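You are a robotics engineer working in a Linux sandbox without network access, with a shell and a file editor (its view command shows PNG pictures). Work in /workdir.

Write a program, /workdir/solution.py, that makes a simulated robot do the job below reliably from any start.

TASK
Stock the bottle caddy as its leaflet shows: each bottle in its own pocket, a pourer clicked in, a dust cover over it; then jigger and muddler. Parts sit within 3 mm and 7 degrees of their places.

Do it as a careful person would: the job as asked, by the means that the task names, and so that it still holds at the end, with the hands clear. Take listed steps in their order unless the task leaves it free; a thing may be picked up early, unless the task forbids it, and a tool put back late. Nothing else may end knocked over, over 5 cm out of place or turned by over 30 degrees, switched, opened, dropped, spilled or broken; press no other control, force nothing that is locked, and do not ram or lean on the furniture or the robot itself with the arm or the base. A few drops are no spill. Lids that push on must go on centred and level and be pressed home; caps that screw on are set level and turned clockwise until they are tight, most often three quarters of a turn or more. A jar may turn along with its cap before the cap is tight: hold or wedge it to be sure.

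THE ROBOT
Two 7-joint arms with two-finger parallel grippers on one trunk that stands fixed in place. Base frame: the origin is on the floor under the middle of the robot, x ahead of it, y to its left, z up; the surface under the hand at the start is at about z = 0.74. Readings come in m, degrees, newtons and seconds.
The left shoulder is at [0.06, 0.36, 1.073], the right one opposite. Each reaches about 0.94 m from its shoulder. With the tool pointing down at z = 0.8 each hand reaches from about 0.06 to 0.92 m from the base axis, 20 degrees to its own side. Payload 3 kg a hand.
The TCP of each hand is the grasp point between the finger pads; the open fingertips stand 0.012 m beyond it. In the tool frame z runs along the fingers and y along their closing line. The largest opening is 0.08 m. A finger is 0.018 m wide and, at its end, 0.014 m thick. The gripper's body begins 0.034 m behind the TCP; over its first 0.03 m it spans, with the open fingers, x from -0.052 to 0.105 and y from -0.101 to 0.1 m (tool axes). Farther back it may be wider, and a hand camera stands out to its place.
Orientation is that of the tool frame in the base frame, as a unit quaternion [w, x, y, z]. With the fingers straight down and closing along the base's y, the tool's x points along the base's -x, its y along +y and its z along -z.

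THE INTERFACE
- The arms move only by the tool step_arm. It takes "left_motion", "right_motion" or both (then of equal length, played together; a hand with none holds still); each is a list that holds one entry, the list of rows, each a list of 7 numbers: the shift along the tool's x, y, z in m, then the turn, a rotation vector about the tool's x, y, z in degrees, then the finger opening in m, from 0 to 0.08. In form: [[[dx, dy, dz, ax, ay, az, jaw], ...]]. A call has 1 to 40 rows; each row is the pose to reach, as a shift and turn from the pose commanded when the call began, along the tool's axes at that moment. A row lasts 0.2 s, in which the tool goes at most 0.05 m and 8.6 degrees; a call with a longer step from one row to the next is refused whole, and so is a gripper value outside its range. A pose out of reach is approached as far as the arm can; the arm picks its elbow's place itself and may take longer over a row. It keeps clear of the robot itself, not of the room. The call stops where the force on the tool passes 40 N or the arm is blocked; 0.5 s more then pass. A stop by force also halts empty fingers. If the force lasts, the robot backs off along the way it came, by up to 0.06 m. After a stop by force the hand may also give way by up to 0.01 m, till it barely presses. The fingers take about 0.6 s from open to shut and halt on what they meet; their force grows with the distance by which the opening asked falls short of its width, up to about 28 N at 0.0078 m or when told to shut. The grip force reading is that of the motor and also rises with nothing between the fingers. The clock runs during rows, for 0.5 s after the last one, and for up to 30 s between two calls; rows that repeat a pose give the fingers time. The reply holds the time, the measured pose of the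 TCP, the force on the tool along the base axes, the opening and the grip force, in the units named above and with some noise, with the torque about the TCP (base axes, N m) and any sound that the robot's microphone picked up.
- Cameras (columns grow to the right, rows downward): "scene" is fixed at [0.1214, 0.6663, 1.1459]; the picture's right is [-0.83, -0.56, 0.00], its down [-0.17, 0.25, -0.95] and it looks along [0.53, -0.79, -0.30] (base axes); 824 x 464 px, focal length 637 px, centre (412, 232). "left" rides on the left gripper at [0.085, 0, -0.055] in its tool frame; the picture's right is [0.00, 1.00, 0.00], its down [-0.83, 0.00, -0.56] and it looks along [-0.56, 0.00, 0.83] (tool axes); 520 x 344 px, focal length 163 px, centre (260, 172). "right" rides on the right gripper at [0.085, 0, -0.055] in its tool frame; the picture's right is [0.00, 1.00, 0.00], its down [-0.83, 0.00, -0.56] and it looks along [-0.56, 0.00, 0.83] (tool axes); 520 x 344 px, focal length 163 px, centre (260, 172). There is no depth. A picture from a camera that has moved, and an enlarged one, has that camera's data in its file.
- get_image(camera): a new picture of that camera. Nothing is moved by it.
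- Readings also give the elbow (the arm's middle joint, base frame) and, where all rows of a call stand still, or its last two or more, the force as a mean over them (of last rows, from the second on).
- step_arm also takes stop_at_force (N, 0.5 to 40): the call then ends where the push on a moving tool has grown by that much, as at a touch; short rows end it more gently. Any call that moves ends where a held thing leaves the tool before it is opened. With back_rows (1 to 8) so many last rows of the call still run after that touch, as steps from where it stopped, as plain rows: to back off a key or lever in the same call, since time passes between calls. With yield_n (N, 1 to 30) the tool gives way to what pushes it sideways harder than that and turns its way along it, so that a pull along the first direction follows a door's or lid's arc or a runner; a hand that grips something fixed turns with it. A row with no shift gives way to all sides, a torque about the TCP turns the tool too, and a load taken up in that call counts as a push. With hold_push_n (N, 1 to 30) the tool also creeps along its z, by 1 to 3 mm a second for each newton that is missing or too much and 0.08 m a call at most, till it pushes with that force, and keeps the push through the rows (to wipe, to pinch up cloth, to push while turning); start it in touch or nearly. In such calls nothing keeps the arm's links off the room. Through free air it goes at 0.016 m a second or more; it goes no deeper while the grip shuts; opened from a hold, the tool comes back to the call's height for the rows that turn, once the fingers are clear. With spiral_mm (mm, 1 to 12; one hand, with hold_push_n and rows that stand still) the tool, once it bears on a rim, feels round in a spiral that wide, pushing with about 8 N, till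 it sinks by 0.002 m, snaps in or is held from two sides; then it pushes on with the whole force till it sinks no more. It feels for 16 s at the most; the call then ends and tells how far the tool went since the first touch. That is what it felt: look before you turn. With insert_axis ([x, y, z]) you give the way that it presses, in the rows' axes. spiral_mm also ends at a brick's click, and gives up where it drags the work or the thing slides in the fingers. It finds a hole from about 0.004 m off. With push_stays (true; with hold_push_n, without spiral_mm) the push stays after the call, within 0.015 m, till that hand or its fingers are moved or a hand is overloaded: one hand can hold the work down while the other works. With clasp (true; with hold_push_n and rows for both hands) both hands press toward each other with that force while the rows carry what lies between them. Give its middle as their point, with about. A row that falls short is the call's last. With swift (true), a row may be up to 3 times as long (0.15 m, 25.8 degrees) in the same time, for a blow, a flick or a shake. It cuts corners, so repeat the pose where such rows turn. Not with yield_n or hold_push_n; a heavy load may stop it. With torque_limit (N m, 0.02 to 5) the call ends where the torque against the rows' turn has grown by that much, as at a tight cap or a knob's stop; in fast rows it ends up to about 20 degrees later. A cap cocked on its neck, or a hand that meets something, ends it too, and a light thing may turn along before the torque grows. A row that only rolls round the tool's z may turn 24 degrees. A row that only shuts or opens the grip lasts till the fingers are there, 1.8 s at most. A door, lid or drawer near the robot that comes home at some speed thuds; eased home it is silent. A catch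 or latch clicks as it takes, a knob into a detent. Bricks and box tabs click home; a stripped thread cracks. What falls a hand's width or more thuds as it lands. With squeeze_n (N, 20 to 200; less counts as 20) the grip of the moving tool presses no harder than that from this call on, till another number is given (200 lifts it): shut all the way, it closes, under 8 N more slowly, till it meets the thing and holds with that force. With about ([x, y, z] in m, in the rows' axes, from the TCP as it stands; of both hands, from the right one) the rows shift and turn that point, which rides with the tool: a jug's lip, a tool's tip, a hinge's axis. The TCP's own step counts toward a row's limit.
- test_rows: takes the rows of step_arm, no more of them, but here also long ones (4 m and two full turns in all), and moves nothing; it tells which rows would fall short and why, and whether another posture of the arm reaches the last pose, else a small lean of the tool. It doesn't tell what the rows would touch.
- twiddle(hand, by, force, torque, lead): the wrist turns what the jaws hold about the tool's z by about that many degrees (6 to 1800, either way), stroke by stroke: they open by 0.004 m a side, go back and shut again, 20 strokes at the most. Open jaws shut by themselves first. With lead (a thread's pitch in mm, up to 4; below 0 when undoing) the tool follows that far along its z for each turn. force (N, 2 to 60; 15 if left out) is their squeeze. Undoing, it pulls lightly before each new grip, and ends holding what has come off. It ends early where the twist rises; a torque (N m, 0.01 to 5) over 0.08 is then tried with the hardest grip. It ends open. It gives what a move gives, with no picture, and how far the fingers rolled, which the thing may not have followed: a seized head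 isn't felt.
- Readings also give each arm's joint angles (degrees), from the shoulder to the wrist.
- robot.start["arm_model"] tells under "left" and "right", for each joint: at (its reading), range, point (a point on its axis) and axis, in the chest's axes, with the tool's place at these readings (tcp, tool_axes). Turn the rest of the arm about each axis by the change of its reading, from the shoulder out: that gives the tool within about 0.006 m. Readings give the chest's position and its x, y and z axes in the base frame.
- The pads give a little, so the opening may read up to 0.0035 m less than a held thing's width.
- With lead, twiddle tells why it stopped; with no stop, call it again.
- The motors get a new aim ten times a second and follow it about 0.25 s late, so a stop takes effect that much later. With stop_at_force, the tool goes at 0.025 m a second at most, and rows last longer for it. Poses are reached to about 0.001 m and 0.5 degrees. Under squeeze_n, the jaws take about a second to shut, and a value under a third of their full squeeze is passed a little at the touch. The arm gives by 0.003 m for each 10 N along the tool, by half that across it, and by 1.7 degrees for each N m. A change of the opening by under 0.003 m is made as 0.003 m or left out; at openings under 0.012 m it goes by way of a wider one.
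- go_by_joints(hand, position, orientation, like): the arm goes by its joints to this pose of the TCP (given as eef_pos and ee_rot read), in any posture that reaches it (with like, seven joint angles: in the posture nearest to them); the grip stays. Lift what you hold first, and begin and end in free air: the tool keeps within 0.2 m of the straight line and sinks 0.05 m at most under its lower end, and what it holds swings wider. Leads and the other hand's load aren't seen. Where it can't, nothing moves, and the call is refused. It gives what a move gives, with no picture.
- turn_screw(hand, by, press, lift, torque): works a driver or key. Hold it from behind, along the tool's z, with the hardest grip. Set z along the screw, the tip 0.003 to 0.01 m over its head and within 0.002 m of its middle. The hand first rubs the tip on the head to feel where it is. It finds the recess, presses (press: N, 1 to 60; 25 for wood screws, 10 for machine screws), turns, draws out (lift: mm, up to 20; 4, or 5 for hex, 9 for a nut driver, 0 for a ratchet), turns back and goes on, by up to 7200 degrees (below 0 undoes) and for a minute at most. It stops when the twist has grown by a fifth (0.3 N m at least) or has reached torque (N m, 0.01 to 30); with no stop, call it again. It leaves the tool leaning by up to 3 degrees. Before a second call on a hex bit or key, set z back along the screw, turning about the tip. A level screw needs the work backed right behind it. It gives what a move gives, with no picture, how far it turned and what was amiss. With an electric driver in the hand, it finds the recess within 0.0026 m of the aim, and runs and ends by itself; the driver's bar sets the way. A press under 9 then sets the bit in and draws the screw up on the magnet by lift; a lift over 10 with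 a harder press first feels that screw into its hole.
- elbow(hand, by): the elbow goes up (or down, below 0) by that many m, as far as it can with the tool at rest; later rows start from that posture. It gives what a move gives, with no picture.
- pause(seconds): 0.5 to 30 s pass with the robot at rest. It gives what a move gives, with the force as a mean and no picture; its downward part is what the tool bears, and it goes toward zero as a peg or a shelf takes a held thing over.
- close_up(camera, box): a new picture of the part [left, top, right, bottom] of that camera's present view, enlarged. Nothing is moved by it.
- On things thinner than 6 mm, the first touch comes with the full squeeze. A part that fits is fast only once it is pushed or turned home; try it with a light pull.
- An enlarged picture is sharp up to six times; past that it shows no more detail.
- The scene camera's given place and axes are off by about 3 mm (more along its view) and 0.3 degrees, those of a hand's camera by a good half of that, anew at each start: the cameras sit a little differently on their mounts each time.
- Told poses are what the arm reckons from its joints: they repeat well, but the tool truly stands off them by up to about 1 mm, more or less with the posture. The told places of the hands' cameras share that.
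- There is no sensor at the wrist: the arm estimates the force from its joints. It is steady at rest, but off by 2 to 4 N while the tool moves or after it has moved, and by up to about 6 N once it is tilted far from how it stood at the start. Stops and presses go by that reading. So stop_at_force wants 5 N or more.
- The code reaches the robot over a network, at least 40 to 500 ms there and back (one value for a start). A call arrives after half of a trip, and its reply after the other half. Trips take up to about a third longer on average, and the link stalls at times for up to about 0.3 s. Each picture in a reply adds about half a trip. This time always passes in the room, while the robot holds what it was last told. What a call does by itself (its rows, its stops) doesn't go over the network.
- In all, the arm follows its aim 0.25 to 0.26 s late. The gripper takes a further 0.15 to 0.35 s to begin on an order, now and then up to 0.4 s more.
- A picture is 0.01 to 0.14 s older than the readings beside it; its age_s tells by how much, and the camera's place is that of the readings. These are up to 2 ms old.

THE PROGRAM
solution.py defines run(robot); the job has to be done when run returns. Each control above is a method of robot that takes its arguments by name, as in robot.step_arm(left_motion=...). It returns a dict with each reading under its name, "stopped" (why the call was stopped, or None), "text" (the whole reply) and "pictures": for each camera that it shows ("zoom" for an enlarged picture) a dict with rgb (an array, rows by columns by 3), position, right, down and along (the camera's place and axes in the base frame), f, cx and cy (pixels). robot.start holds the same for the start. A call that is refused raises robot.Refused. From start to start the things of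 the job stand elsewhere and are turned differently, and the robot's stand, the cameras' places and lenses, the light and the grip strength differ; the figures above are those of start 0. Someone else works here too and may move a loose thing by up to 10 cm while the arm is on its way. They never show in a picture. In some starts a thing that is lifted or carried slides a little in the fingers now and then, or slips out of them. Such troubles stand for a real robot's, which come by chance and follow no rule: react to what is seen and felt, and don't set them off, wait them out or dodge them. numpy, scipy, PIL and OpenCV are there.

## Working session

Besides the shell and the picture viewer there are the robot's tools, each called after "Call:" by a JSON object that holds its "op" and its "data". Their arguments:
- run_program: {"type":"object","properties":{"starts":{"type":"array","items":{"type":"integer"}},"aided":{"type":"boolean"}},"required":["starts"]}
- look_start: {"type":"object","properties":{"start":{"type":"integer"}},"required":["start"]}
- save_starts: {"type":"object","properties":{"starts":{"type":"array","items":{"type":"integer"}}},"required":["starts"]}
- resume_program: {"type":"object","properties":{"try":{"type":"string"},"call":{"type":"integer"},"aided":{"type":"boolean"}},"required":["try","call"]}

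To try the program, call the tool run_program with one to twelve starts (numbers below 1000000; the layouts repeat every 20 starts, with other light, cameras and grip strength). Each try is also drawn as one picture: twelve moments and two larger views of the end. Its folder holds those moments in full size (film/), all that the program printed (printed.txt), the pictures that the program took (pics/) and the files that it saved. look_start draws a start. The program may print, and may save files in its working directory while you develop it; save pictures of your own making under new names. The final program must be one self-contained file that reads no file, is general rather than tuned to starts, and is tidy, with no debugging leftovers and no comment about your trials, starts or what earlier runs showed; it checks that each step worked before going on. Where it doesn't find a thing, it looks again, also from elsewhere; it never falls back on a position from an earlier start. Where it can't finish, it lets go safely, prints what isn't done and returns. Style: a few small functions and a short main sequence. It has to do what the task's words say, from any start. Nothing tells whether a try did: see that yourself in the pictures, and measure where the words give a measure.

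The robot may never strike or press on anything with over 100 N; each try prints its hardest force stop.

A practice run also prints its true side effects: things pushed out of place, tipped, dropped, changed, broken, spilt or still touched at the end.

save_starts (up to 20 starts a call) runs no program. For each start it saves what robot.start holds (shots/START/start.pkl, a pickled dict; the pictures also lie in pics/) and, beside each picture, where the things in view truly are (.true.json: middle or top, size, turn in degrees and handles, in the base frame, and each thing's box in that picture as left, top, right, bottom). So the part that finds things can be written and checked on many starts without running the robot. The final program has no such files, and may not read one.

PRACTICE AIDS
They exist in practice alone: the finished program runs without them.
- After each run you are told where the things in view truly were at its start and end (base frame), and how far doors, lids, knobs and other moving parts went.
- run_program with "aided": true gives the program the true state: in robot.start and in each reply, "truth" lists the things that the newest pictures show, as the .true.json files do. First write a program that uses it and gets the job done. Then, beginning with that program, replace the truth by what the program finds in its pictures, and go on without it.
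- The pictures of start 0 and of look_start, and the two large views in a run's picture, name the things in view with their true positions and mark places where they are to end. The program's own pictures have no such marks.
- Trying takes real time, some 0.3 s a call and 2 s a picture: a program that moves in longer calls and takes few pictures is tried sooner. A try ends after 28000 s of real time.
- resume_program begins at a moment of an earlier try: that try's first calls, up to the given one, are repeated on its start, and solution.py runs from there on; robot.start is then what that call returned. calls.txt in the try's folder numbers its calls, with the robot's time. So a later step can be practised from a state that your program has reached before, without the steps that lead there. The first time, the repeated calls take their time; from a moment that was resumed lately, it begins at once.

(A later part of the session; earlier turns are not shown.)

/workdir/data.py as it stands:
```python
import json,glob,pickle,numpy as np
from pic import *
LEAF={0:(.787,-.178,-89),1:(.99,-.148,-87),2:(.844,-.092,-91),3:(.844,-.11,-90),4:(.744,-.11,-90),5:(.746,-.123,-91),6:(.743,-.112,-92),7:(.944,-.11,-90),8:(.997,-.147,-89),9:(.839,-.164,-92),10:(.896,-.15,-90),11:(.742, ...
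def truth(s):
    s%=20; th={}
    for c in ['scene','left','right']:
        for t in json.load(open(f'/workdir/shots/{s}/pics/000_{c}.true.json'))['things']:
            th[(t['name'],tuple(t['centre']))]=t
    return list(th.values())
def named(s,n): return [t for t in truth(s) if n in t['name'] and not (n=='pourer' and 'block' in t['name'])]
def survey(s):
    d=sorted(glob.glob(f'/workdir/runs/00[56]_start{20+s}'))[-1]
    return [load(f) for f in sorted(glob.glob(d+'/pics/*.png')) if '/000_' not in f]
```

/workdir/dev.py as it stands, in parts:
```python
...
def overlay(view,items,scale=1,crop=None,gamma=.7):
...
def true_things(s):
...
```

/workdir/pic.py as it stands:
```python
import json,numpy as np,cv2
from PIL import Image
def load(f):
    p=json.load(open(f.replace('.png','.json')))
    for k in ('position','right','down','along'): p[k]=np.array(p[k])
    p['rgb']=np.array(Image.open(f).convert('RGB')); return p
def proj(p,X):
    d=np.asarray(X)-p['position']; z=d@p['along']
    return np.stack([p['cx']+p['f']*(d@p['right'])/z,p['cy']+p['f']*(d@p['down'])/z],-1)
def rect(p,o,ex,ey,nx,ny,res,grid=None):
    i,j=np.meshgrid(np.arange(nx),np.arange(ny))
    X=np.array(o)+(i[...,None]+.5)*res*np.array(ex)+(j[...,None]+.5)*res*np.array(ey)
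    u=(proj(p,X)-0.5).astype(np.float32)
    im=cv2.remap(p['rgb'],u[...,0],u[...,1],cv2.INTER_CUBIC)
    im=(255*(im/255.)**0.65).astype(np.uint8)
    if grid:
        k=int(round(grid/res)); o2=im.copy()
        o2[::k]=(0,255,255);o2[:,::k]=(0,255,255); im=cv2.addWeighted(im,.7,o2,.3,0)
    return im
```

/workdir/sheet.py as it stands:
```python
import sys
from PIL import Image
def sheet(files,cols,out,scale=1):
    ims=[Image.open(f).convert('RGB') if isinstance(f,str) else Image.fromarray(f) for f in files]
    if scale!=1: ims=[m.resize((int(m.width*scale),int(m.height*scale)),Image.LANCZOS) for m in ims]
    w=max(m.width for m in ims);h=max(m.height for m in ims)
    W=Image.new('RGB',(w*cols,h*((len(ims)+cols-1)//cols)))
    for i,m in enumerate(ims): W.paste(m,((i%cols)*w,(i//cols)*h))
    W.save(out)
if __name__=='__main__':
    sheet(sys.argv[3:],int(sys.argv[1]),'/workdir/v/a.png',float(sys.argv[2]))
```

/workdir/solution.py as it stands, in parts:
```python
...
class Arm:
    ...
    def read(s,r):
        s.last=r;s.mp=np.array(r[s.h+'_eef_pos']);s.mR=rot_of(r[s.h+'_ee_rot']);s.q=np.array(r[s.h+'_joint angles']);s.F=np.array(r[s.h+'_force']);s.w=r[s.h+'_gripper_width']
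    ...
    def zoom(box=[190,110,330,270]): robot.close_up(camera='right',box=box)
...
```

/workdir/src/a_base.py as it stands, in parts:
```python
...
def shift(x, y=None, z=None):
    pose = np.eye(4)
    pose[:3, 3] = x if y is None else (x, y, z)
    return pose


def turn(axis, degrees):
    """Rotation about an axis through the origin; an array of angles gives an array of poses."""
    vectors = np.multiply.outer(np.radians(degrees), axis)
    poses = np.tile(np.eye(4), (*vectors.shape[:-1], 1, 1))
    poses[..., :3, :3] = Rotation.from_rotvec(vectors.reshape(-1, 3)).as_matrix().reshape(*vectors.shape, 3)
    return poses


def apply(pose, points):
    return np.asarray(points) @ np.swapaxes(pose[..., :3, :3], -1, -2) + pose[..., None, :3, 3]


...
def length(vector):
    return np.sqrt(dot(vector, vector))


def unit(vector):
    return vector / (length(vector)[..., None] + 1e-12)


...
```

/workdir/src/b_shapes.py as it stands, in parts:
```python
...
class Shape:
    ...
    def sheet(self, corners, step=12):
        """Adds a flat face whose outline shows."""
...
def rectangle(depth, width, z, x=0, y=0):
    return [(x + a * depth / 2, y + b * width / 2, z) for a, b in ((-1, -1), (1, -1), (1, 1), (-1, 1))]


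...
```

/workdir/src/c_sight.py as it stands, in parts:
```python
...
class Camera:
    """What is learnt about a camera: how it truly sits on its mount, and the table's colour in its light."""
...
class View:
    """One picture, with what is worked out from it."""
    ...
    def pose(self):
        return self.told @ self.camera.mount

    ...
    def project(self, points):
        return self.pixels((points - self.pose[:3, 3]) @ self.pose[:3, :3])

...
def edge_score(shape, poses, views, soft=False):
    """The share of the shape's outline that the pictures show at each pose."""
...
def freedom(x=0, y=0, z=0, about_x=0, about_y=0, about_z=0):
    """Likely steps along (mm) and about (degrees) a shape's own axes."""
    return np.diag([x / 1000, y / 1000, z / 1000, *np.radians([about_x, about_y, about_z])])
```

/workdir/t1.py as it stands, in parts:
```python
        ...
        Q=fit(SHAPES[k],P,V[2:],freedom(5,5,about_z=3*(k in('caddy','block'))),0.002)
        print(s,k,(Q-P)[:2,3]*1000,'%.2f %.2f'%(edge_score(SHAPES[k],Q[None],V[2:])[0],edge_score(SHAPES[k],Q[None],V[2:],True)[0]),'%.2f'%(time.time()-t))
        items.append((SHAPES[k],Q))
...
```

View /workdir/v/a.png

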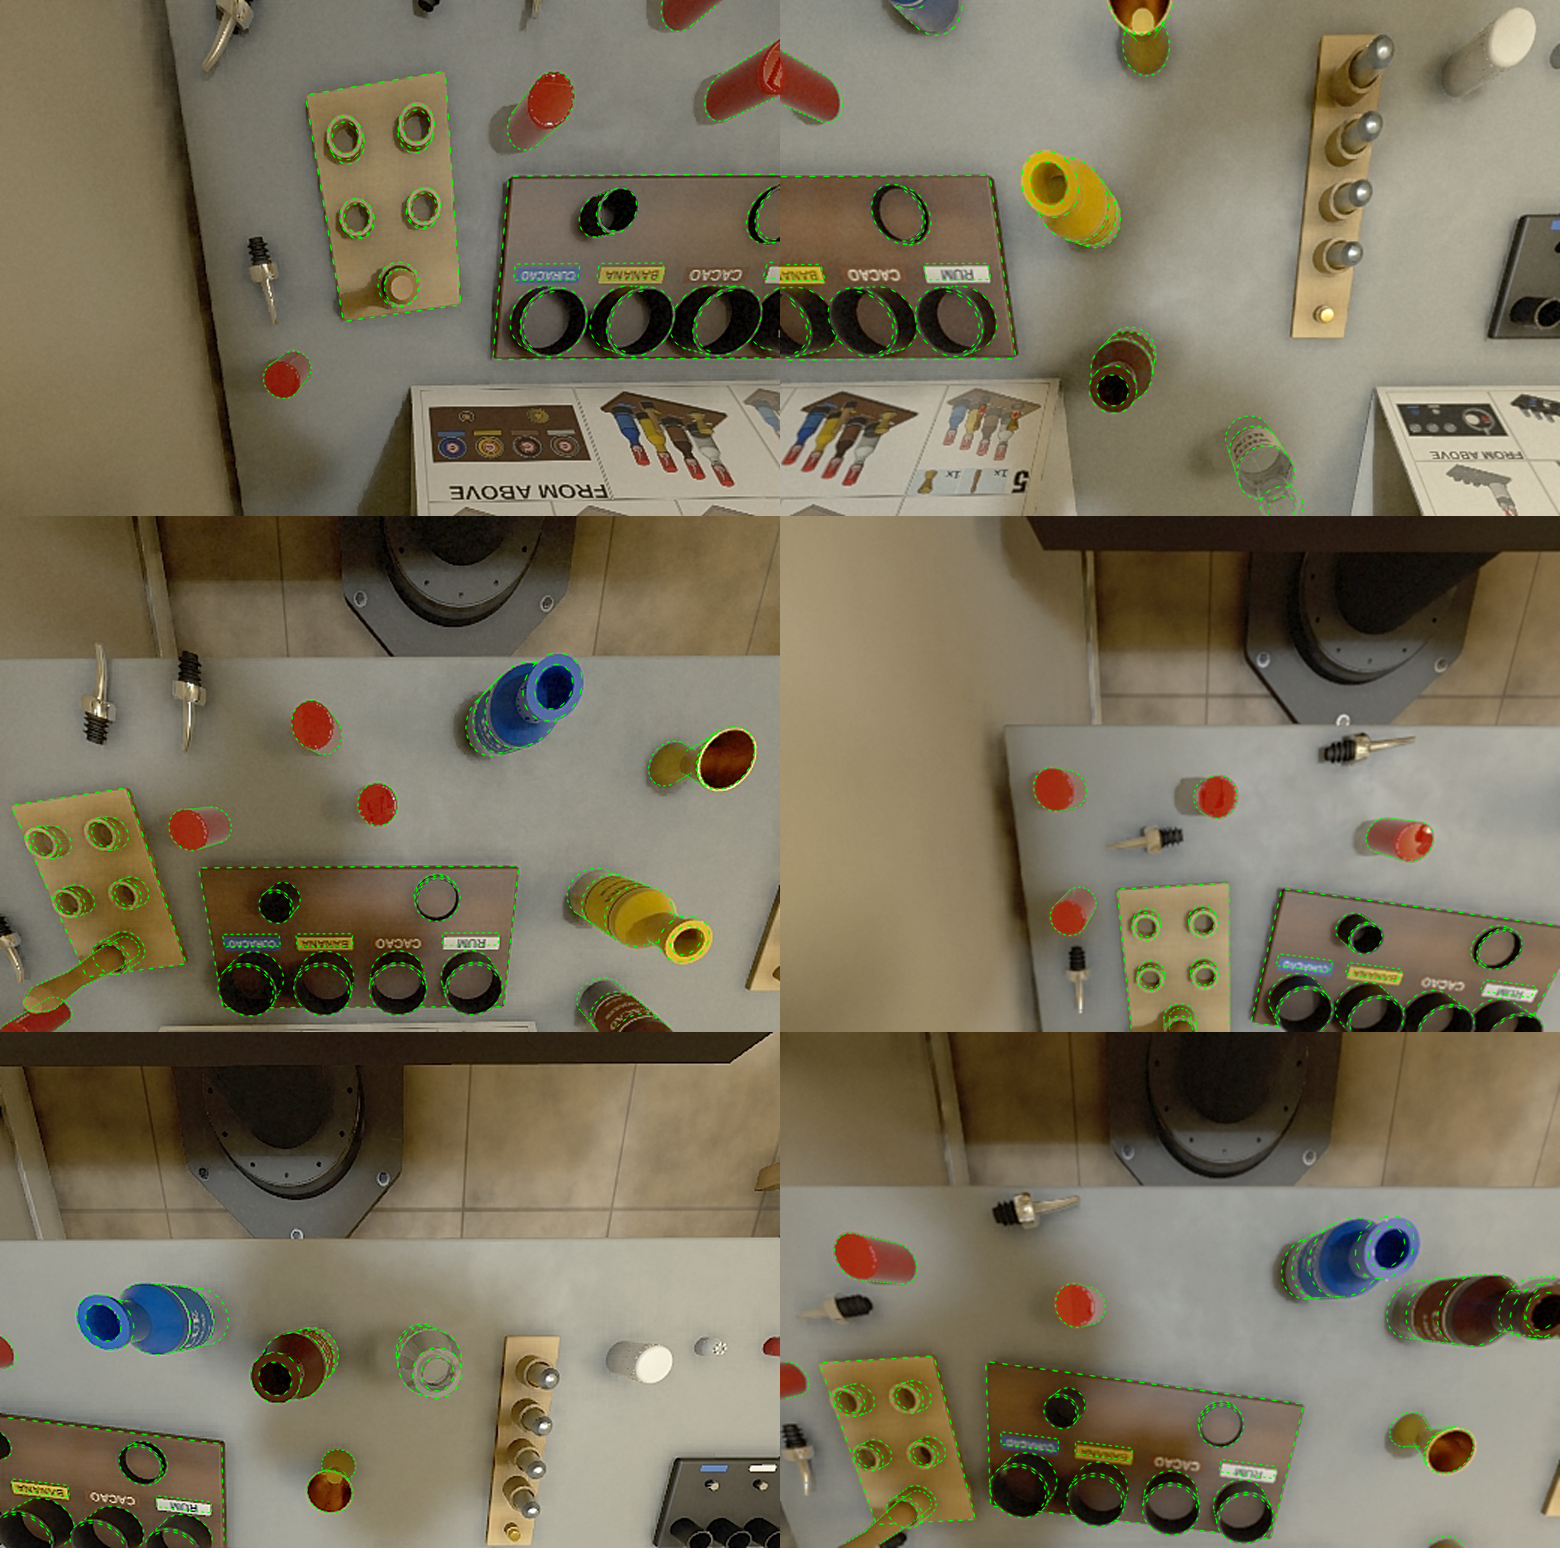

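```bash
cd /workdir/src && cat > e_arm.py <<'E'
# ---------------------------------------------------------------- the arms

DOWN = turn(Y, 180)


class Arm:
    """One arm with its gripper and camera."""

    def __init__(self, robot, side):
        self.robot, self.side, self.camera = robot, side, Camera()
        self.note(robot.start)
        self.aim, self.jaw = self.pose, min(self.width, 0.08)
        model, chest = robot.start["arm_model"][side], shift(robot.start["chest position"])
        chest[:3, :3] = np.transpose(robot.start["chest axes"])
        self.pivots, self.axes = apply(chest, model["point"]), unit(model["axis"] @ chest[:3, :3].T)
        self.home, self.home_pose = np.array(model["at"]), self.pose
        self.low, self.high = np.transpose(model["range"]) + [[10, 10, 10, 34, 10, 10, 8], [-10] * 6 + [-8]]
        self.lens = View(robot.start["pictures"][side], self.camera)
        self.lens.told = np.linalg.inv(self.pose) @ self.lens.told

    def note(self, reply):
        self.reply, self.joints = reply, np.array(reply[self.side + "_joint angles"])
        self.width, self.force = reply[self.side + "_gripper_width"], np.array(reply[self.side + "_force"])
        self.pose = shift(reply[self.side + "_eef_pos"])
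        self.pose[:3, :3] = Rotation.from_quat(np.roll(reply[self.side + "_ee_rot"], -1)).as_matrix()

    def forward(self, joints):
        """Tool poses, and a point and the direction of each joint's axis, for rows of joint angles."""
        motion, pivots, axes = np.tile(np.eye(4), (len(joints), 1, 1)), [], []
        for pivot, axis, change in zip(self.pivots, self.axes, (joints - self.home).T):
            pivots.append(motion[:, :3, :3] @ pivot + motion[:, :3, 3])
            axes.append(motion[:, :3, :3] @ axis)
            motion = motion @ shift(pivot) @ turn(axis, change) @ shift(-pivot)
        return motion @ self.home_pose, np.stack(pivots, 1), np.stack(axes, 1)

    def solve(self, poses, seed=None):
        """Joint angles for each pose, with the elbow up or near the seed, and whether they reach it."""
        joints = np.tile([0., 20, 0, 100, 0, 60, -45], (len(poses), 1)) if seed is None else seed.copy()
        if seed is None:
            outward = poses[:, :3, 3] - self.pivots[0]
            joints[:, 0] = np.degrees(np.arctan2(outward[:, 1], outward[:, 0])) * self.axes[0, 2]
        for count in range(30):
            tool, pivots, axes = self.forward(joints)
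            error = np.c_[poses[:, :3, 3] - tool[:, :3, 3], 0.2 * Rotation.from_matrix(
                poses[:, :3, :3] @ np.swapaxes(tool[:, :3, :3], 1, 2)).as_rotvec()]
            effect = np.concatenate([np.cross(axes, tool[:, None, :3, 3] - pivots), 0.2 * axes], 2)
            tidy = -np.radians(joints) * [0, 0, 0.4, 0, 0.1, 0, 0] * (seed is None and count < 24)
            wanted = error - np.einsum("nji,nj->ni", effect, tidy)
            step = tidy + (effect @ np.linalg.solve(np.swapaxes(effect, 1, 2) @ effect + 1e-4 * np.eye(6), wanted[..., None]))[..., 0]
            joints += np.degrees(step / np.maximum(1, abs(step).max(1, keepdims=True) / 0.5))
            joints[:, 6] = (joints[:, 6] + 225) % 360 - 225
            joints[:, :6] = np.clip(joints[:, :6], self.low[:6], self.high[:6])
        return joints, (length(error) < 5e-4) & (joints[:, 6] > self.low[6]) & (joints[:, 6] < self.high[6])

    def swing(self, pose, joints):
        """Goes to a pose by the joints."""
        quaternion = np.roll(Rotation.from_matrix(pose[:3, :3]).as_quat(), 1)
        self.note(self.robot.go_by_joints(hand=self.side, position=pose[:3, 3].tolist(),
                                          orientation=quaternion.tolist(), like=joints.tolist()))
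        self.aim = self.pose if self.reply["stopped"] else pose
        return not self.reply["stopped"]

    def move(self, pose=None, jaw=None, speed=0.1, rest=0, **options):
        """Goes straight to a pose and tells whether nothing stopped it."""
        pose, self.jaw = self.aim if pose is None else pose, self.jaw if jaw is None else jaw
        step = np.linalg.inv(self.aim) @ pose
        step = np.r_[step[:3, 3], Rotation.from_matrix(step[:3, :3]).as_rotvec(degrees=True)]
        count = int(np.clip(np.ceil(max(length(step[:3]) / speed / 0.2, length(step[3:]) / 7)), 1, 40 - rest))
        rows = [[*(step * min(k / count, 1)).tolist(), self.jaw] for k in range(1, count + rest + 1)]
        self.note(self.robot.step_arm(**{self.side + "_motion": [rows]}, **options))
        self.aim = self.pose if self.reply["stopped"] else pose
        return not self.reply["stopped"]

    def look(self, points=None):
        """A picture of the camera's whole view, or enlarged round some points."""
        if points is None:
            return View(self.robot.get_image(camera=self.side)["pictures"][self.side], self.camera)
        size = np.array(self.lens.size)
        pixels = np.clip(self.lens.project(apply(np.linalg.inv(self.pose), points))[0], 0, size)
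        half = size / 2 * np.clip(np.max(np.ptp(pixels, axis=0) / size), 1 / 6, 1)
        middle = np.clip((pixels.min(0) + pixels.max(0)) / 2, half, size - half)
        box = [round(value) for value in (*(middle - half), *(middle + half))]
        return View(self.robot.close_up(camera=self.side, box=box)["pictures"]["zoom"], self.camera)


E
cd ..; cat > devlog.py <<'E'
np.set_printoptions(precision=4,suppress=True,linewidth=200)
def log(*a):
    with open('log.txt','a') as f: print(*a,file=f)
def extra(r): return [l for l in r['text'].split('\n') if not l.startswith(('left_','right_','chest','clock')) and 'joints allow' not in l]
def perr(A,B): return '%.1fmm %.2fdeg'%(1000*length(A[:3,3]-B[:3,3]),np.degrees(Rotation.from_matrix(A[:3,:3].T@B[:3,:3]).magnitude()))
E
cat > probe.py <<'E'
def run(robot):
    import time
    A={s:Arm(robot,s) for s in('left','right')}
    def go(a,P):
        q,ok=a.solve(P[None])
        if not ok[0]: log('noik',P[:3,3]); return False
        t=a.reply['clock']
        try: a.swing(P,q[0])
        except robot.Refused as e: log('refused',e); return False
        log(a.side,'swing',P[:3,3],perr(P,a.pose),'dt %.1f'%(a.reply['clock']-t),'q',q[0].round(0),a.joints,extra(a.reply))
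        a.note(robot.pause(seconds=.5)); log('   pause',perr(P,a.pose))
        return True
    L,R=A['left'],A['right']
    go(L,shift(.35,.45,1.15)@DOWN)
    go(R,shift(.45,-.25,1.2)@DOWN)
    T=robot.get_image(camera='right')['truth']
    T=T['things'] if isinstance(T,dict) else T
    c=[t for t in T if t['name']=='bottle caddy'][0]
    C=shift(c['centre'][0],c['centre'][1],TABLE)@turn(Z,c['yaw']+90)
    for a,o,park in((R,L,(.3,-.38,1.15)),(L,R,(.35,.45,1.15))):
        for yaw,tilt in((0,0),(-80,0),(80,0),(150,0),(-60,-25),(0,-25)):
            if go(a,C@shift(0,0,.016)@turn(Y,tilt)@turn(Z,yaw)@DOWN@shift(0,0,-.22)):
                a.look(apply(C,np.array(rectangle(180,330,30))/1000))
        if a is R:
            P=R.aim
            for d in((0,0,-.03),(0,0,-.031),(.001,0,-.031),(.001,.0005,-.031),(0,0,0)):
                R.move(shift(d)@P); log('move',d,(R.pose-P)[:3,3]*1000,perr(R.aim,R.pose),R.joints)
        go(a,shift(park)@DOWN)
E
cat > build.sh <<'E'
#!/bin/sh
# build.sh probe.py : modules + dev log + a probe;  build.sh : the real program
cd /workdir
if [ -n "$1" ]; then cat src/[a-y]_*.py devlog.py "$@" > solution.py; else cat src/[a-z]_*.py > solution.py; fi
python3 -c "compile(open('solution.py').read(),'s','exec')"
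E
chmod +x build.sh; ./build.sh probe.py; python3 - <<'E'
exec(open('/workdir/dev.py').read())
import pickle
class R: start=pickle.load(open('/workdir/shots/0/start.pkl','rb'))
for s in('left','right'):
    a=Arm(R,s); print(a.lens.told, a.low,a.high)
    P=np.array([shift(.6,y,.9)@turn(Z,z)@turn(Y,t)@DOWN for y in(-.3,0,.3) for z in range(-180,180,30) for t in range(-60,61,15)])
    t=time.time(); q,ok=a.solve(P); print(len(P),ok.mean(),time.time()-t); print(q[ok][::40].round(0))
E
```

```text
[[-0.0025 -0.8254 -0.5645  0.0851]
 [ 1.     -0.0025 -0.0006 -0.0002]
 [-0.0009 -0.5645  0.8254 -0.0548]
 [ 0.      0.      0.      1.    ]] [-154.  -89. -154.   40. -154.  -23. -201.] [154.  89. 154. 164. 154. 169. 111.]
324 0.5833333333333334 0.03348135948181152
[[  58.   65.   -6.   47.  -24.   53. -112.]
 [  18.   34.    6.  100.   48.   63. -126.]
 [  24.   38.    4.   88.   24.   72.   46.]
 [   2.   17.    2.  123.   17.   49. -129.]
 [  82.   40.  -65.  147.   14.  -12.   47.]]
[[-0.0026 -0.8259 -0.564   0.0859]
 [ 1.     -0.0038  0.001  -0.0009]
 [-0.0029 -0.5639  0.8259 -0.055 ]
 [ 0.      0.      0.      1.    ]] [-154.  -89. -154.   40. -154.  -23. -201.] [154.  89. 154. 164. 154. 169. 111.]
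324 0.5864197530864198 0.03252100944519043
[[   4.   53.    1.   66.    4.  120. -175.]
 [   6.   20.    0.  116.    2.   59.    5.]
 [  -6.   46.    3.   80.   23.  109. -156.]
 [  16.   55.    6.   66.   39.  101.   44.]
 [  24.   38.    4.   88.   24.   72. -134.]]
```

Call:
{"op": "run_program", "data": {"starts": [40,43,45], "aided": true}}

```text
start 40: the program ran to its end; ended at 67 s after 44 calls; force stops 0; side effects: none; picture: runs/011_start40/film.png
truly, at the start (base frame, m): bottle caddy middle [0.592, -0.16, 0.765], turned -90.0 degrees; white rum bottle middle [0.752, 0.222, 0.82], turned 124.0 degrees; dust cover middle [0.462, -0.141, 0.77], turned -12.0 degrees; cacao liqueur bottle middle [0.663, 0.102, 0.82], turned -60.0 degrees; dust cover middle [0.481, -0.298, 0.77], turned -10.0 degrees; banana liqueur bottle middle [0.547, 0.073, 0.82], turned 111.0 degrees; dust cover middle [0.676, -0.505, 0.77], turned -34.0 degrees; blue curacao bottle middle [0.401, -0.04, 0.82], turned 56.0 degrees; dust cover middle [0.406, -0.189, 0.77], turned 71.0 degrees; brass jigger middle [0.432, 0.122, 0.777], turned -76.0 degrees; beech muddler middle [0.6, -0.403, 0.817], turned -82.0 degrees; pourer middle [0.421, -0.529, 0.752], turned 146.0 degrees; pourer middle [0.379, -0.371, 0.752], turned -21.0 degrees; pourer middle [0.387, -0.298, 0.752], turned 168.0 degrees; pourer middle [0.599, -0.521, 0.752], turned -171.0 degrees; pourer drying block middle [0.54, -0.411, 0.76], turned -82.0 degrees
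truly, at the end (base frame, m): bottle caddy middle [0.592, -0.16, 0.765], turned -90.0 degrees; white rum bottle middle [0.752, 0.222, 0.82], turned 124.0 degrees; dust cover middle [0.462, -0.141, 0.77], turned -12.0 degrees; cacao liqueur bottle middle [0.663, 0.102, 0.82], turned -60.0 degrees; dust cover middle [0.481, -0.298, 0.77], turned -10.0 degrees; banana liqueur bottle middle [0.547, 0.073, 0.82], turned 111.0 degrees; dust cover middle [0.676, -0.505, 0.77], turned -34.0 degrees; blue curacao bottle middle [0.401, -0.04, 0.82], turned 56.0 degrees; dust cover middle [0.406, -0.189, 0.77], turned 71.0 degrees; brass jigger middle [0.432, 0.122, 0.777], turned -76.0 degrees; beech muddler middle [0.6, -0.403, 0.817], turned -82.0 degrees; pourer middle [0.421, -0.529, 0.752], turned 146.0 degrees; pourer middle [0.379, -0.371, 0.752], turned -21.0 degrees; pourer middle [0.387, -0.298, 0.752], turned 168.0 degrees; pourer middle [0.599, -0.521, 0.752], turned -171.0 degrees; charger sleeve middle [0.45, 0.37, 0.77], turned -90.0 degrees

start 43: the program ran to its end; ended at 67 s after 44 calls; force stops 0; side effects: none; picture: runs/011_start43/film.png
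truly, at the start (base frame, m): bottle caddy middle [0.655, -0.107, 0.765], turned -91.0 degrees; white rum bottle middle [0.434, 0.075, 0.82], turned -137.0 degrees; dust cover middle [0.434, -0.339, 0.77], turned 152.0 degrees; cacao liqueur bottle middle [0.554, 0.102, 0.82], turned -93.0 degrees; dust cover middle [0.476, -0.202, 0.77], turned -38.0 degrees; banana liqueur bottle middle [0.667, 0.17, 0.82], turned -61.0 degrees; dust cover middle [0.42, -0.206, 0.77], turned -102.0 degrees; blue curacao bottle middle [0.513, -0.077, 0.82], turned 135.0 degrees; dust cover middle [0.759, -0.418, 0.77], turned 80.0 degrees; brass jigger middle [0.517, 0.196, 0.777], turned 156.0 degrees; beech muddler middle [0.63, -0.376, 0.817], turned -81.0 degrees; pourer middle [0.63, -0.436, 0.762], turned 113.0 degrees; pourer middle [0.423, -0.266, 0.752], turned 36.0 degrees; pourer middle [0.532, -0.484, 0.752], turned -177.0 degrees; pourer middle [0.531, -0.231, 0.752], turned 108.0 degrees; pourer drying block middle [0.571, -0.386, 0.76], turned -81.0 degrees
truly, at the end (base frame, m): bottle caddy middle [0.655, -0.107, 0.765], turned -91.0 degrees; white rum bottle middle [0.434, 0.075, 0.82], turned -137.0 degrees; dust cover middle [0.434, -0.339, 0.77], turned 152.0 degrees; cacao liqueur bottle middle [0.554, 0.102, 0.82], turned -93.0 degrees; dust cover middle [0.476, -0.202, 0.77], turned -38.0 degrees; banana liqueur bottle middle [0.667, 0.17, 0.82], turned -61.0 degrees; dust cover middle [0.42, -0.206, 0.77], turned -102.0 degrees; blue curacao bottle middle [0.513, -0.077, 0.82], turned 135.0 degrees; dust cover middle [0.759, -0.418, 0.77], turned 80.0 degrees; brass jigger middle [0.517, 0.196, 0.777], turned 156.0 degrees; beech muddler middle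 [0.63, -0.376, 0.817], turned -81.0 degrees; pourer middle [0.63, -0.436, 0.762], turned 113.0 degrees; pourer middle [0.423, -0.266, 0.752], turned 36.0 degrees; pourer middle [0.532, -0.484, 0.752], turned -177.0 degrees; pourer middle [0.531, -0.231, 0.752], turned 108.0 degrees; charger sleeve middle [0.5, 0.42, 0.77], turned -90.0 degrees

start 45: the program ran to its end; ended at 75 s after 41 calls; force stops 0; side effects: none; picture: runs/011_start45/film.png
truly, at the start (base frame, m): bottle caddy middle [0.533, -0.132, 0.765], turned -98.0 degrees; white rum bottle middle [0.394, 0.228, 0.82], turned 32.0 degrees; dust cover middle [0.392, -0.179, 0.77], turned 119.0 degrees; cacao liqueur bottle middle [0.396, 0.125, 0.82], turned 49.0 degrees; dust cover middle [0.358, -0.344, 0.77], turned -142.0 degrees; banana liqueur bottle middle [0.655, 0.212, 0.82], turned 125.0 degrees; dust cover middle [0.457, -0.474, 0.77], turned -26.0 degrees; blue curacao bottle middle [0.363, 0.024, 0.82], turned 147.0 degrees; dust cover middle [0.352, -0.476, 0.77], turned 104.0 degrees; brass jigger middle [0.508, 0.142, 0.777], turned -59.0 degrees; beech muddler middle [0.583, -0.371, 0.817], turned -87.0 degrees; pourer middle [0.319, -0.211, 0.752], turned -82.0 degrees; pourer middle [0.396, -0.407, 0.753], turned -167.0 degrees; pourer middle [0.637, -0.43, 0.752], turned 110.0 degrees; pourer middle [0.536, -0.479, 0.752], turned 179.0 degrees; pourer drying block middle [0.523, -0.375, 0.76], turned -87.0 degrees
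truly, at the end (base frame, m): bottle caddy middle [0.533, -0.132, 0.765], turned -98.0 degrees; white rum bottle middle [0.394, 0.228, 0.82], turned 32.0 degrees; dust cover middle [0.392, -0.179, 0.77], turned 119.0 degrees; cacao liqueur bottle middle [0.396, 0.125, 0.82], turned 49.0 degrees; dust cover middle [0.358, -0.344, 0.77], turned -142.0 degrees; banana liqueur bottle middle [0.655, 0.212, 0.82], turned 125.0 degrees; dust cover middle [0.457, -0.474, 0.77], turned -26.0 degrees; blue curacao bottle middle [0.363, 0.024, 0.82], turned 147.0 degrees; dust cover middle [0.352, -0.476, 0.77], turned 104.0 degrees; brass jigger middle [0.508, 0.142, 0.777], turned -59.0 degrees; beech muddler middle [0.583, -0.371, 0.817], turned -87.0 degrees; pourer middle [0.319, -0.211, 0.752], turned -82.0 degrees; pourer middle [0.396, -0.407, 0.753], turned -167.0 degrees; pourer middle [0.637, -0.43, 0.752], turned 110.0 degrees; pourer middle [0.536, -0.479, 0.752], turned 179.0 degrees; charger sleeve middle [0.4, 0.42, 0.77], turned -90.0 degrees
```

```bash
cd /workdir; cat runs/011_start40/log.txt | cut -c1-330; grep -h -i 'refus\|noik' runs/011_start4[35]/log.txt
```

```text
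left swing [0.35 0.45 1.15] 0.7mm 0.28deg dt 2.5 q [-17. -47.   0. 148.   0.  79. -17.] [-16.6 -47.6  -0.7 148.3  -0.3  79.3 -17.1] []
   pause 0.4mm 0.20deg
right swing [ 0.45 -0.25  1.2 ] 0.5mm 0.26deg dt 5.3 q [ 16. -28.  -0. 128.  -0.  80.  16.] [ 15.1 -28.1   0.5 127.9   0.2  80.1  15.6] []
   pause 0.6mm 0.00deg
right swing [ 0.592 -0.16   0.976] 0.7mm 0.11deg dt 2.2 q [ 21.  10.  -0. 121.   0.  49.  21.] [ 16.7  10.    4.  120.6  -0.9  49.5  21.2] []
   pause 0.3mm 0.00deg
right swing [ 0.592 -0.16   0.976] 0.6mm 0.22deg dt 2.9 q [ 21.  10.  -0. 121.   0.  49. 101.] [ 22.5   9.9  -2.  120.7   0.3  49.4 100.6] []
   pause 0.7mm 0.22deg
right swing [ 0.592 -0.16   0.976] 0.4mm 0.16deg dt 4.8 q [ 21.  10.   0. 121.   0.  49. -59.] [ 19.3   9.9   1.3 120.6  -0.1  49.7 -59.3] []
   pause 0.4mm 0.21deg
right swing [ 0.592 -0.16   0.976] 0.2mm 0.23deg dt 2.7 q [  21.   10.    0.  121.   -0.   49. -129.] [  18.8    9.9    1.9  120.7   -0.6   49.6 -128.9] []
   pause 0.1mm 0.26deg
noik [ 0.499  -0.16    0.9554]
right swing [ 0.499  -0.16    0.9554] 0.4mm 0.27deg dt 5.4 q [ 19.  -6.   2. 152. -40.  14.  59.] [ 21.4  -5.6   0.3 151.5 -40.6  13.7  59.7] []
   pause 0.3mm 0.18deg
move (0, 0, -0.03) [ -0.024    0.1    -30.0877] 0.1mm 0.13deg [ 19.   -0.5   0.9 150.3 -52.1  10.5  69.8]
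move (0, 0, -0.031) [ -0.124   -0.1    -31.2877] 0.3mm 0.18deg [ 19.   -0.3   0.8 150.2 -52.4  10.4  70.1]
move (0.001, 0, -0.031) [  1.076    0.5    -31.2877] 0.6mm 0.13deg [ 19.   -0.2   0.8 150.  -52.2  10.4  70. ]
move (0.001, 0.0005, -0.031) [  0.976    0.5    -31.2877] 0.3mm 0.18deg [ 19.   -0.2   0.8 150.1 -52.3  10.4  70. ]
move (0, 0, 0) [-0.424  -0.3    -0.1877] 0.6mm 0.17deg [ 20.7  -5.7   1.  151.7 -40.2  13.7  59.4]
right swing [ 0.3  -0.38  1.15] 0.3mm 0.26deg dt 2.6 q [ -5. -61.   0. 154.   0.  86.  -5.] [ -4.7 -61.1   0.1 154.7   0.   86.1  -4.7] []
   pause 0.4mm 0.28deg
left swing [ 0.592 -0.16   0.976] 0.3mm 0.36deg dt 38.6 q [44. 41. -0. 72.  0. 67. 44.] [43.6 41.3  1.2 71.5 -1.1 67.4 45.1] []
   pause 0.3mm 0.34deg
left swing [ 0.592 -0.16   0.976] 0.2mm 0.29deg dt 3.0 q [ 44.  41.  -0.  72.  -0.  67. -36.] [ 42.8  41.4   2.3  71.3  -1.6  67.5 -34.9] []
   pause 0.2mm 0.26deg
noik [ 0.592 -0.16   0.976]
left swing [ 0.592 -0.16   0.976] 0.3mm 0.31deg dt 4.1 q [  44.   41.    0.   72.   -0.   67. -166.] [  42.9   41.     2.1   72.1   -1.6   66.7 -164.7] []
   pause 0.2mm 0.31deg
left swing [ 0.499  -0.16    0.9554] 0.3mm 0.26deg dt 5.3 q [ 57.  24.  -5. 107. -31.  37.  16.] [ 57.7  24.3  -5.8 107.6 -30.2  36.3  15.2] []
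   pause 0.3mm 0.29deg
left swing [ 0.499  -0.16    0.9554] 0.6mm 0.17deg dt 2.5 q [ 57.  24.  -5. 107. -30.  37.  75.] [ 57.1  24.4  -5.1 107.2 -30.1  36.9  75.2] []
   pause 0.6mm 0.26deg
left swing [0.35 0.45 1.15] 0.4mm 0.26deg dt 3.2 q [-17. -47.   0. 148.   0.  79. -17.] [-16.5 -47.5  -0.4 148.2  -0.5  79.2 -16.6] []
   pause 0.5mm 0.26deg
noik [ 0.562  -0.1054  0.9554]
noik [ 0.655 -0.107  0.976]
noik [ 0.533 -0.132  0.976]
noik [ 0.4409 -0.1191  0.9554]
noik [ 0.533 -0.132  0.976]
```

```bash
cd /workdir; cat > t2.py <<'E'
exec(open('dev.py').read())
import json
ims=[]
for s in (40,43,45):
    d=f'runs/011_start{s}'
    calls=open(d+'/calls.txt').read()
    fs=sorted(glob.glob(d+'/pics/*zoom.png'))
    nR=len([l for l in calls.split('\n') if 'close_up' in l and 'right' in l])
    C0=[P for k,P in true_things(s) if k=='caddy'][0]
    for name,ff in(('R',fs[:nR]),('L',fs[nR:])):
        cam=Camera(); V=[View(load(f),cam) for f in ff]
        s0=edge_score(SHAPES['caddy'],C0[None],V)[0]
        C=fit(SHAPES['caddy'],C0,V,freedom(5,5,0,0,0,3),.003,True)
        print(s,name,len(V),'dC',(C-C0)[:3,3]*1000,'yaw %.2f'%np.degrees(np.arctan2(C[1,0],C[0,0])),'mount',cam.mount[:3,3]*1000,Rotation.from_matrix(cam.mount[:3,:3]).as_rotvec(degrees=True),'%.2f %.2f'%(s0,edge_score(SHAPES['caddy'],C[None],V)[0]))
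        print('     single:',[tuple(((fit(SHAPES['caddy'],C,[v],freedom(5,5,0,0,0,3),.002)-C)[:2,3]*1000).round(2).tolist()) for v in V])
        if name=='R': ims+=[overlay(v,[(SHAPES['caddy'],C)],2) for v in V[:1]+V[-1:]]
sheet(ims[:4],2,'v/a.png')
E
python3 t2.py
```

```text
Traceback (most recent call last):
  File "/workdir/t2.py", line 12, in <module>
    s0=edge_score(SHAPES['caddy'],C0[None],V)[0]
       ~~~~~~~~~~~~~~~~~~~~~~~~~~~~~~~~~~~~~~^^^
TypeError: 'float' object is not subscriptable
```

View /workdir/v/a.png

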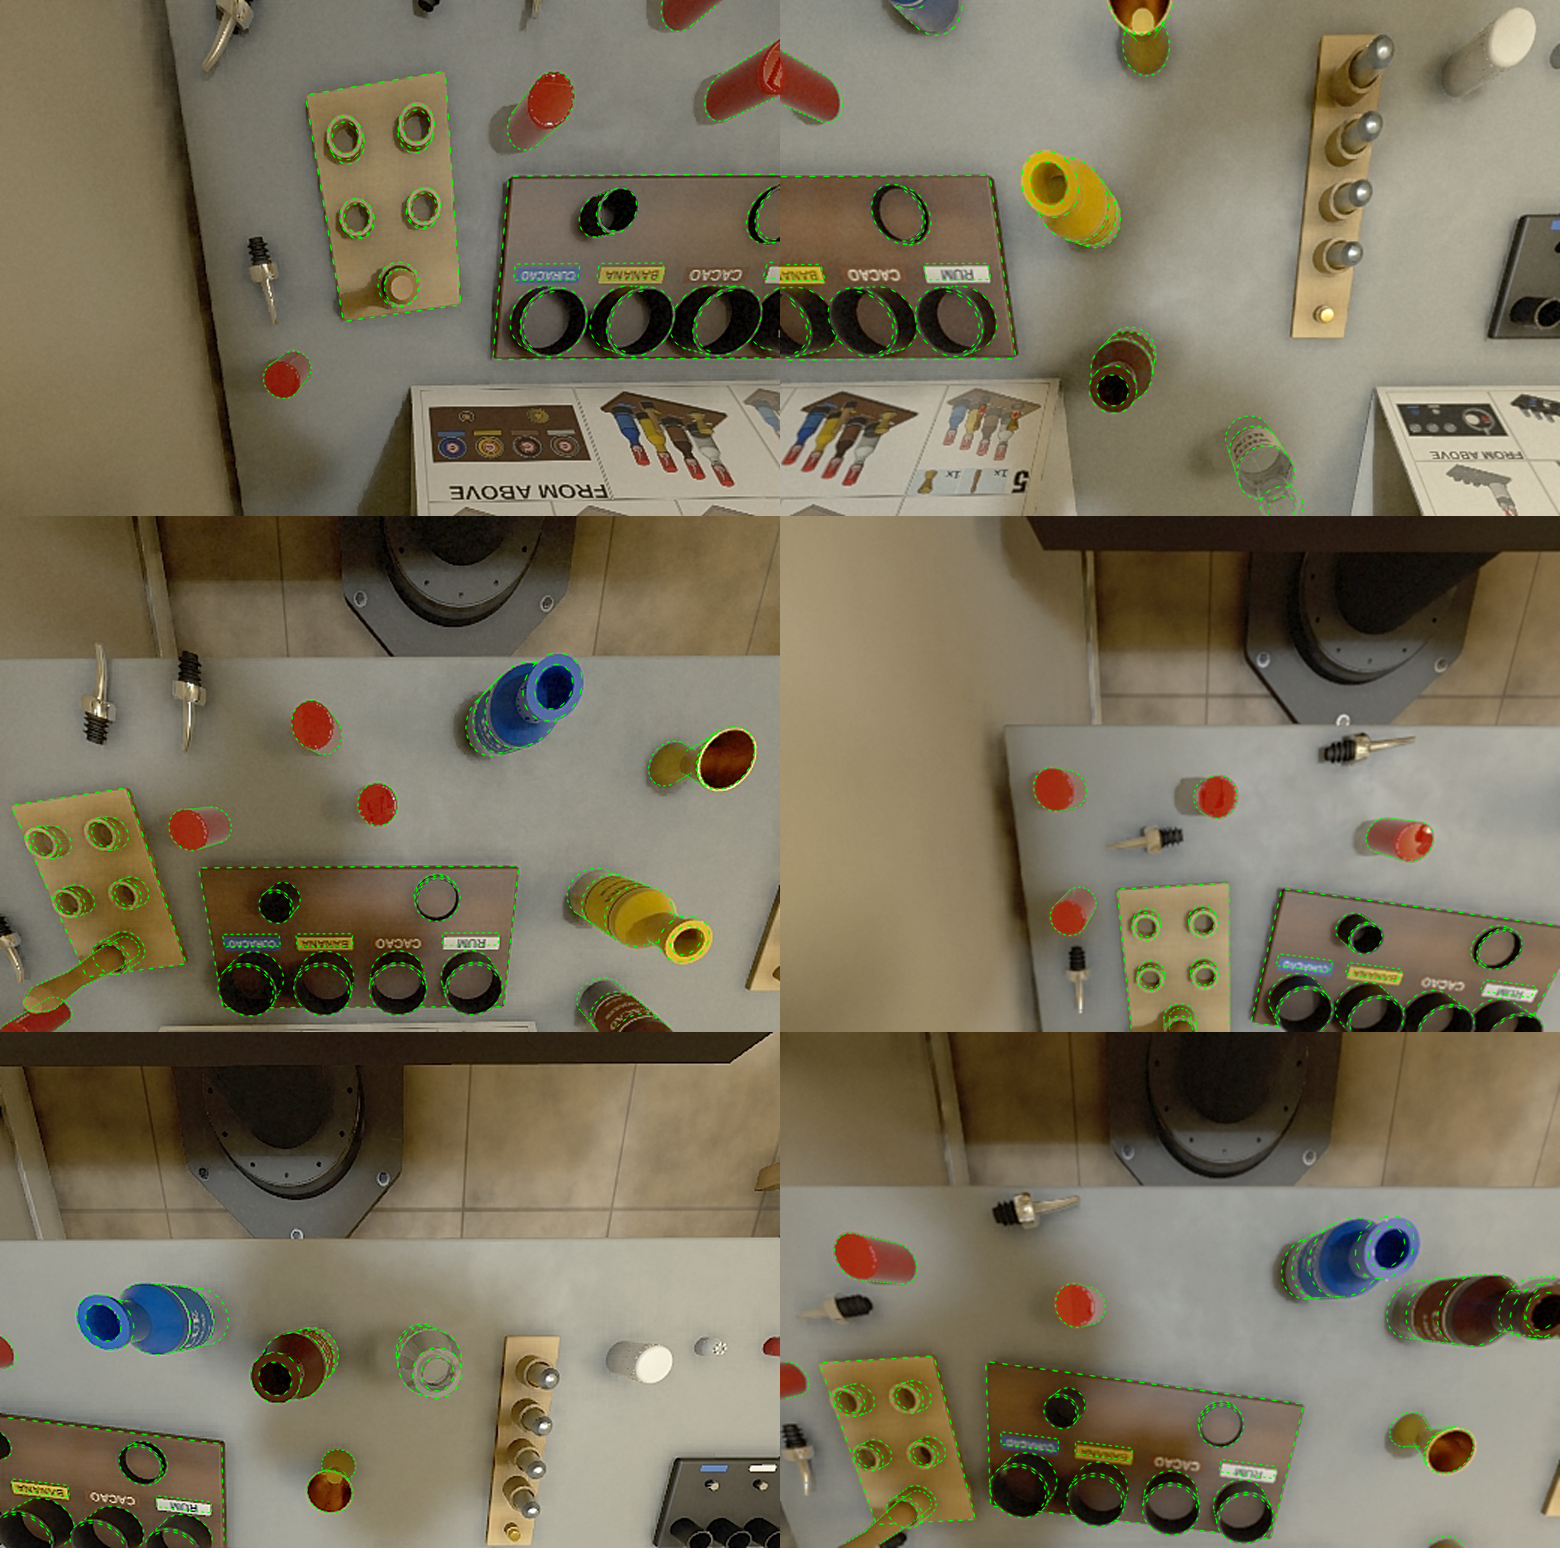

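```bash
cd /workdir; sed -n 5,9p runs/011_start40/calls.txt | cut -c1-200; cat runs/011_start40/pics/$(ls runs/011_start40/pics | grep zoom.json | head -1); ls runs/011_start40/pics | grep png | tr '\n' ' '; grep -c . runs/011_start40/calls.txt
```

```text
5 6.6 s get_image
6 8.6 s go_by_joints
7 9.7 s pause
8 9.8 s close_up
9 12.6 s go_by_joints
{"position": [0.5085, -0.1591, 1.0308], "right": [0.0007, 1.0, -0.0006], "down": [0.8266, -0.0003, 0.5628], "along": [0.5628, -0.0008, -0.8266], "f": 334.3, "cx": 260.0, "cy": 294.8, "age_s": 0.03}000_left.png 000_right.png 000_scene.png 006_right.png 009_zoom.png 013_zoom.png 017_zoom.png 020_zoom.png 025_zoom.png 037_zoom.png 041_zoom.png 045_zoom.png 049_zoom.png 052_zoom.png 44
```

```bash
cd /workdir; sed -i "s|    nR=.*|    nR=int(np.argmax(np.diff([int(f.split('/')[-1][:3]) for f in fs])))+1|" t2.py; python3 t2.py
```

```text
40 R 5 dC [1.6278 0.4417 0.    ] yaw -0.00 mount [ 1.4401  0.2467 -2.3058] [ 0.2369 -0.0589 -0.0991] 0.18 0.32
     single: [(0.01, 0.09), (-0.19, -0.76), (-0.07, 0.02), (0.4, 0.18), (0.3, -0.08)]
40 L 5 dC [ 0.9048 -0.773   0.    ] yaw 0.08 mount [ 0.7101  2.8121 -3.7667] [-0.0057 -0.1131 -0.1452] 0.19 0.30
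     single: [(0.06, 0.25), (0.21, -0.68), (0.2, 0.13), (-0.86, -0.4), (-0.21, -0.14)]
43 R 5 dC [1.2632 1.1198 0.    ] yaw -0.89 mount [ 0.9604  3.0445 -1.7297] [ 0.2087 -0.0392 -0.0969] 0.20 0.30
     single: [(-0.07, 0.1), (-0.16, -0.1), (-0.05, 0.08), (0.81, 0.31), (-0.32, -0.05)]
43 L 5 dC [0.2586 0.8682 0.    ] yaw -1.24 mount [0.2229 2.3528 0.0315] [ 0.1012 -0.1956 -0.1987] 0.17 0.28
     single: [(0.06, 0.26), (-0.02, -0.48), (0.63, -0.01), (-0.53, -0.39), (-0.89, 0.17)]
45 R 4 dC [-1.3916  0.0136  0.    ] yaw -7.64 mount [ 1.5811  4.0154 -2.4686] [ 0.1491 -0.077  -0.0671] 0.14 0.24
     single: [(-0.8, 0.05), (-0.98, -0.36), (0.37, 0.39), (-1.48, 0.0)]
45 L 5 dC [ 0.0804 -0.2463  0.    ] yaw -7.29 mount [ 0.3855  1.741  -2.3167] [ 0.0377 -0.0717 -0.0803] 0.24 0.30
     single: [(-0.1, 0.22), (-0.14, -0.91), (0.28, 0.1), (-0.8, -0.28), (0.12, 0.05)]
```

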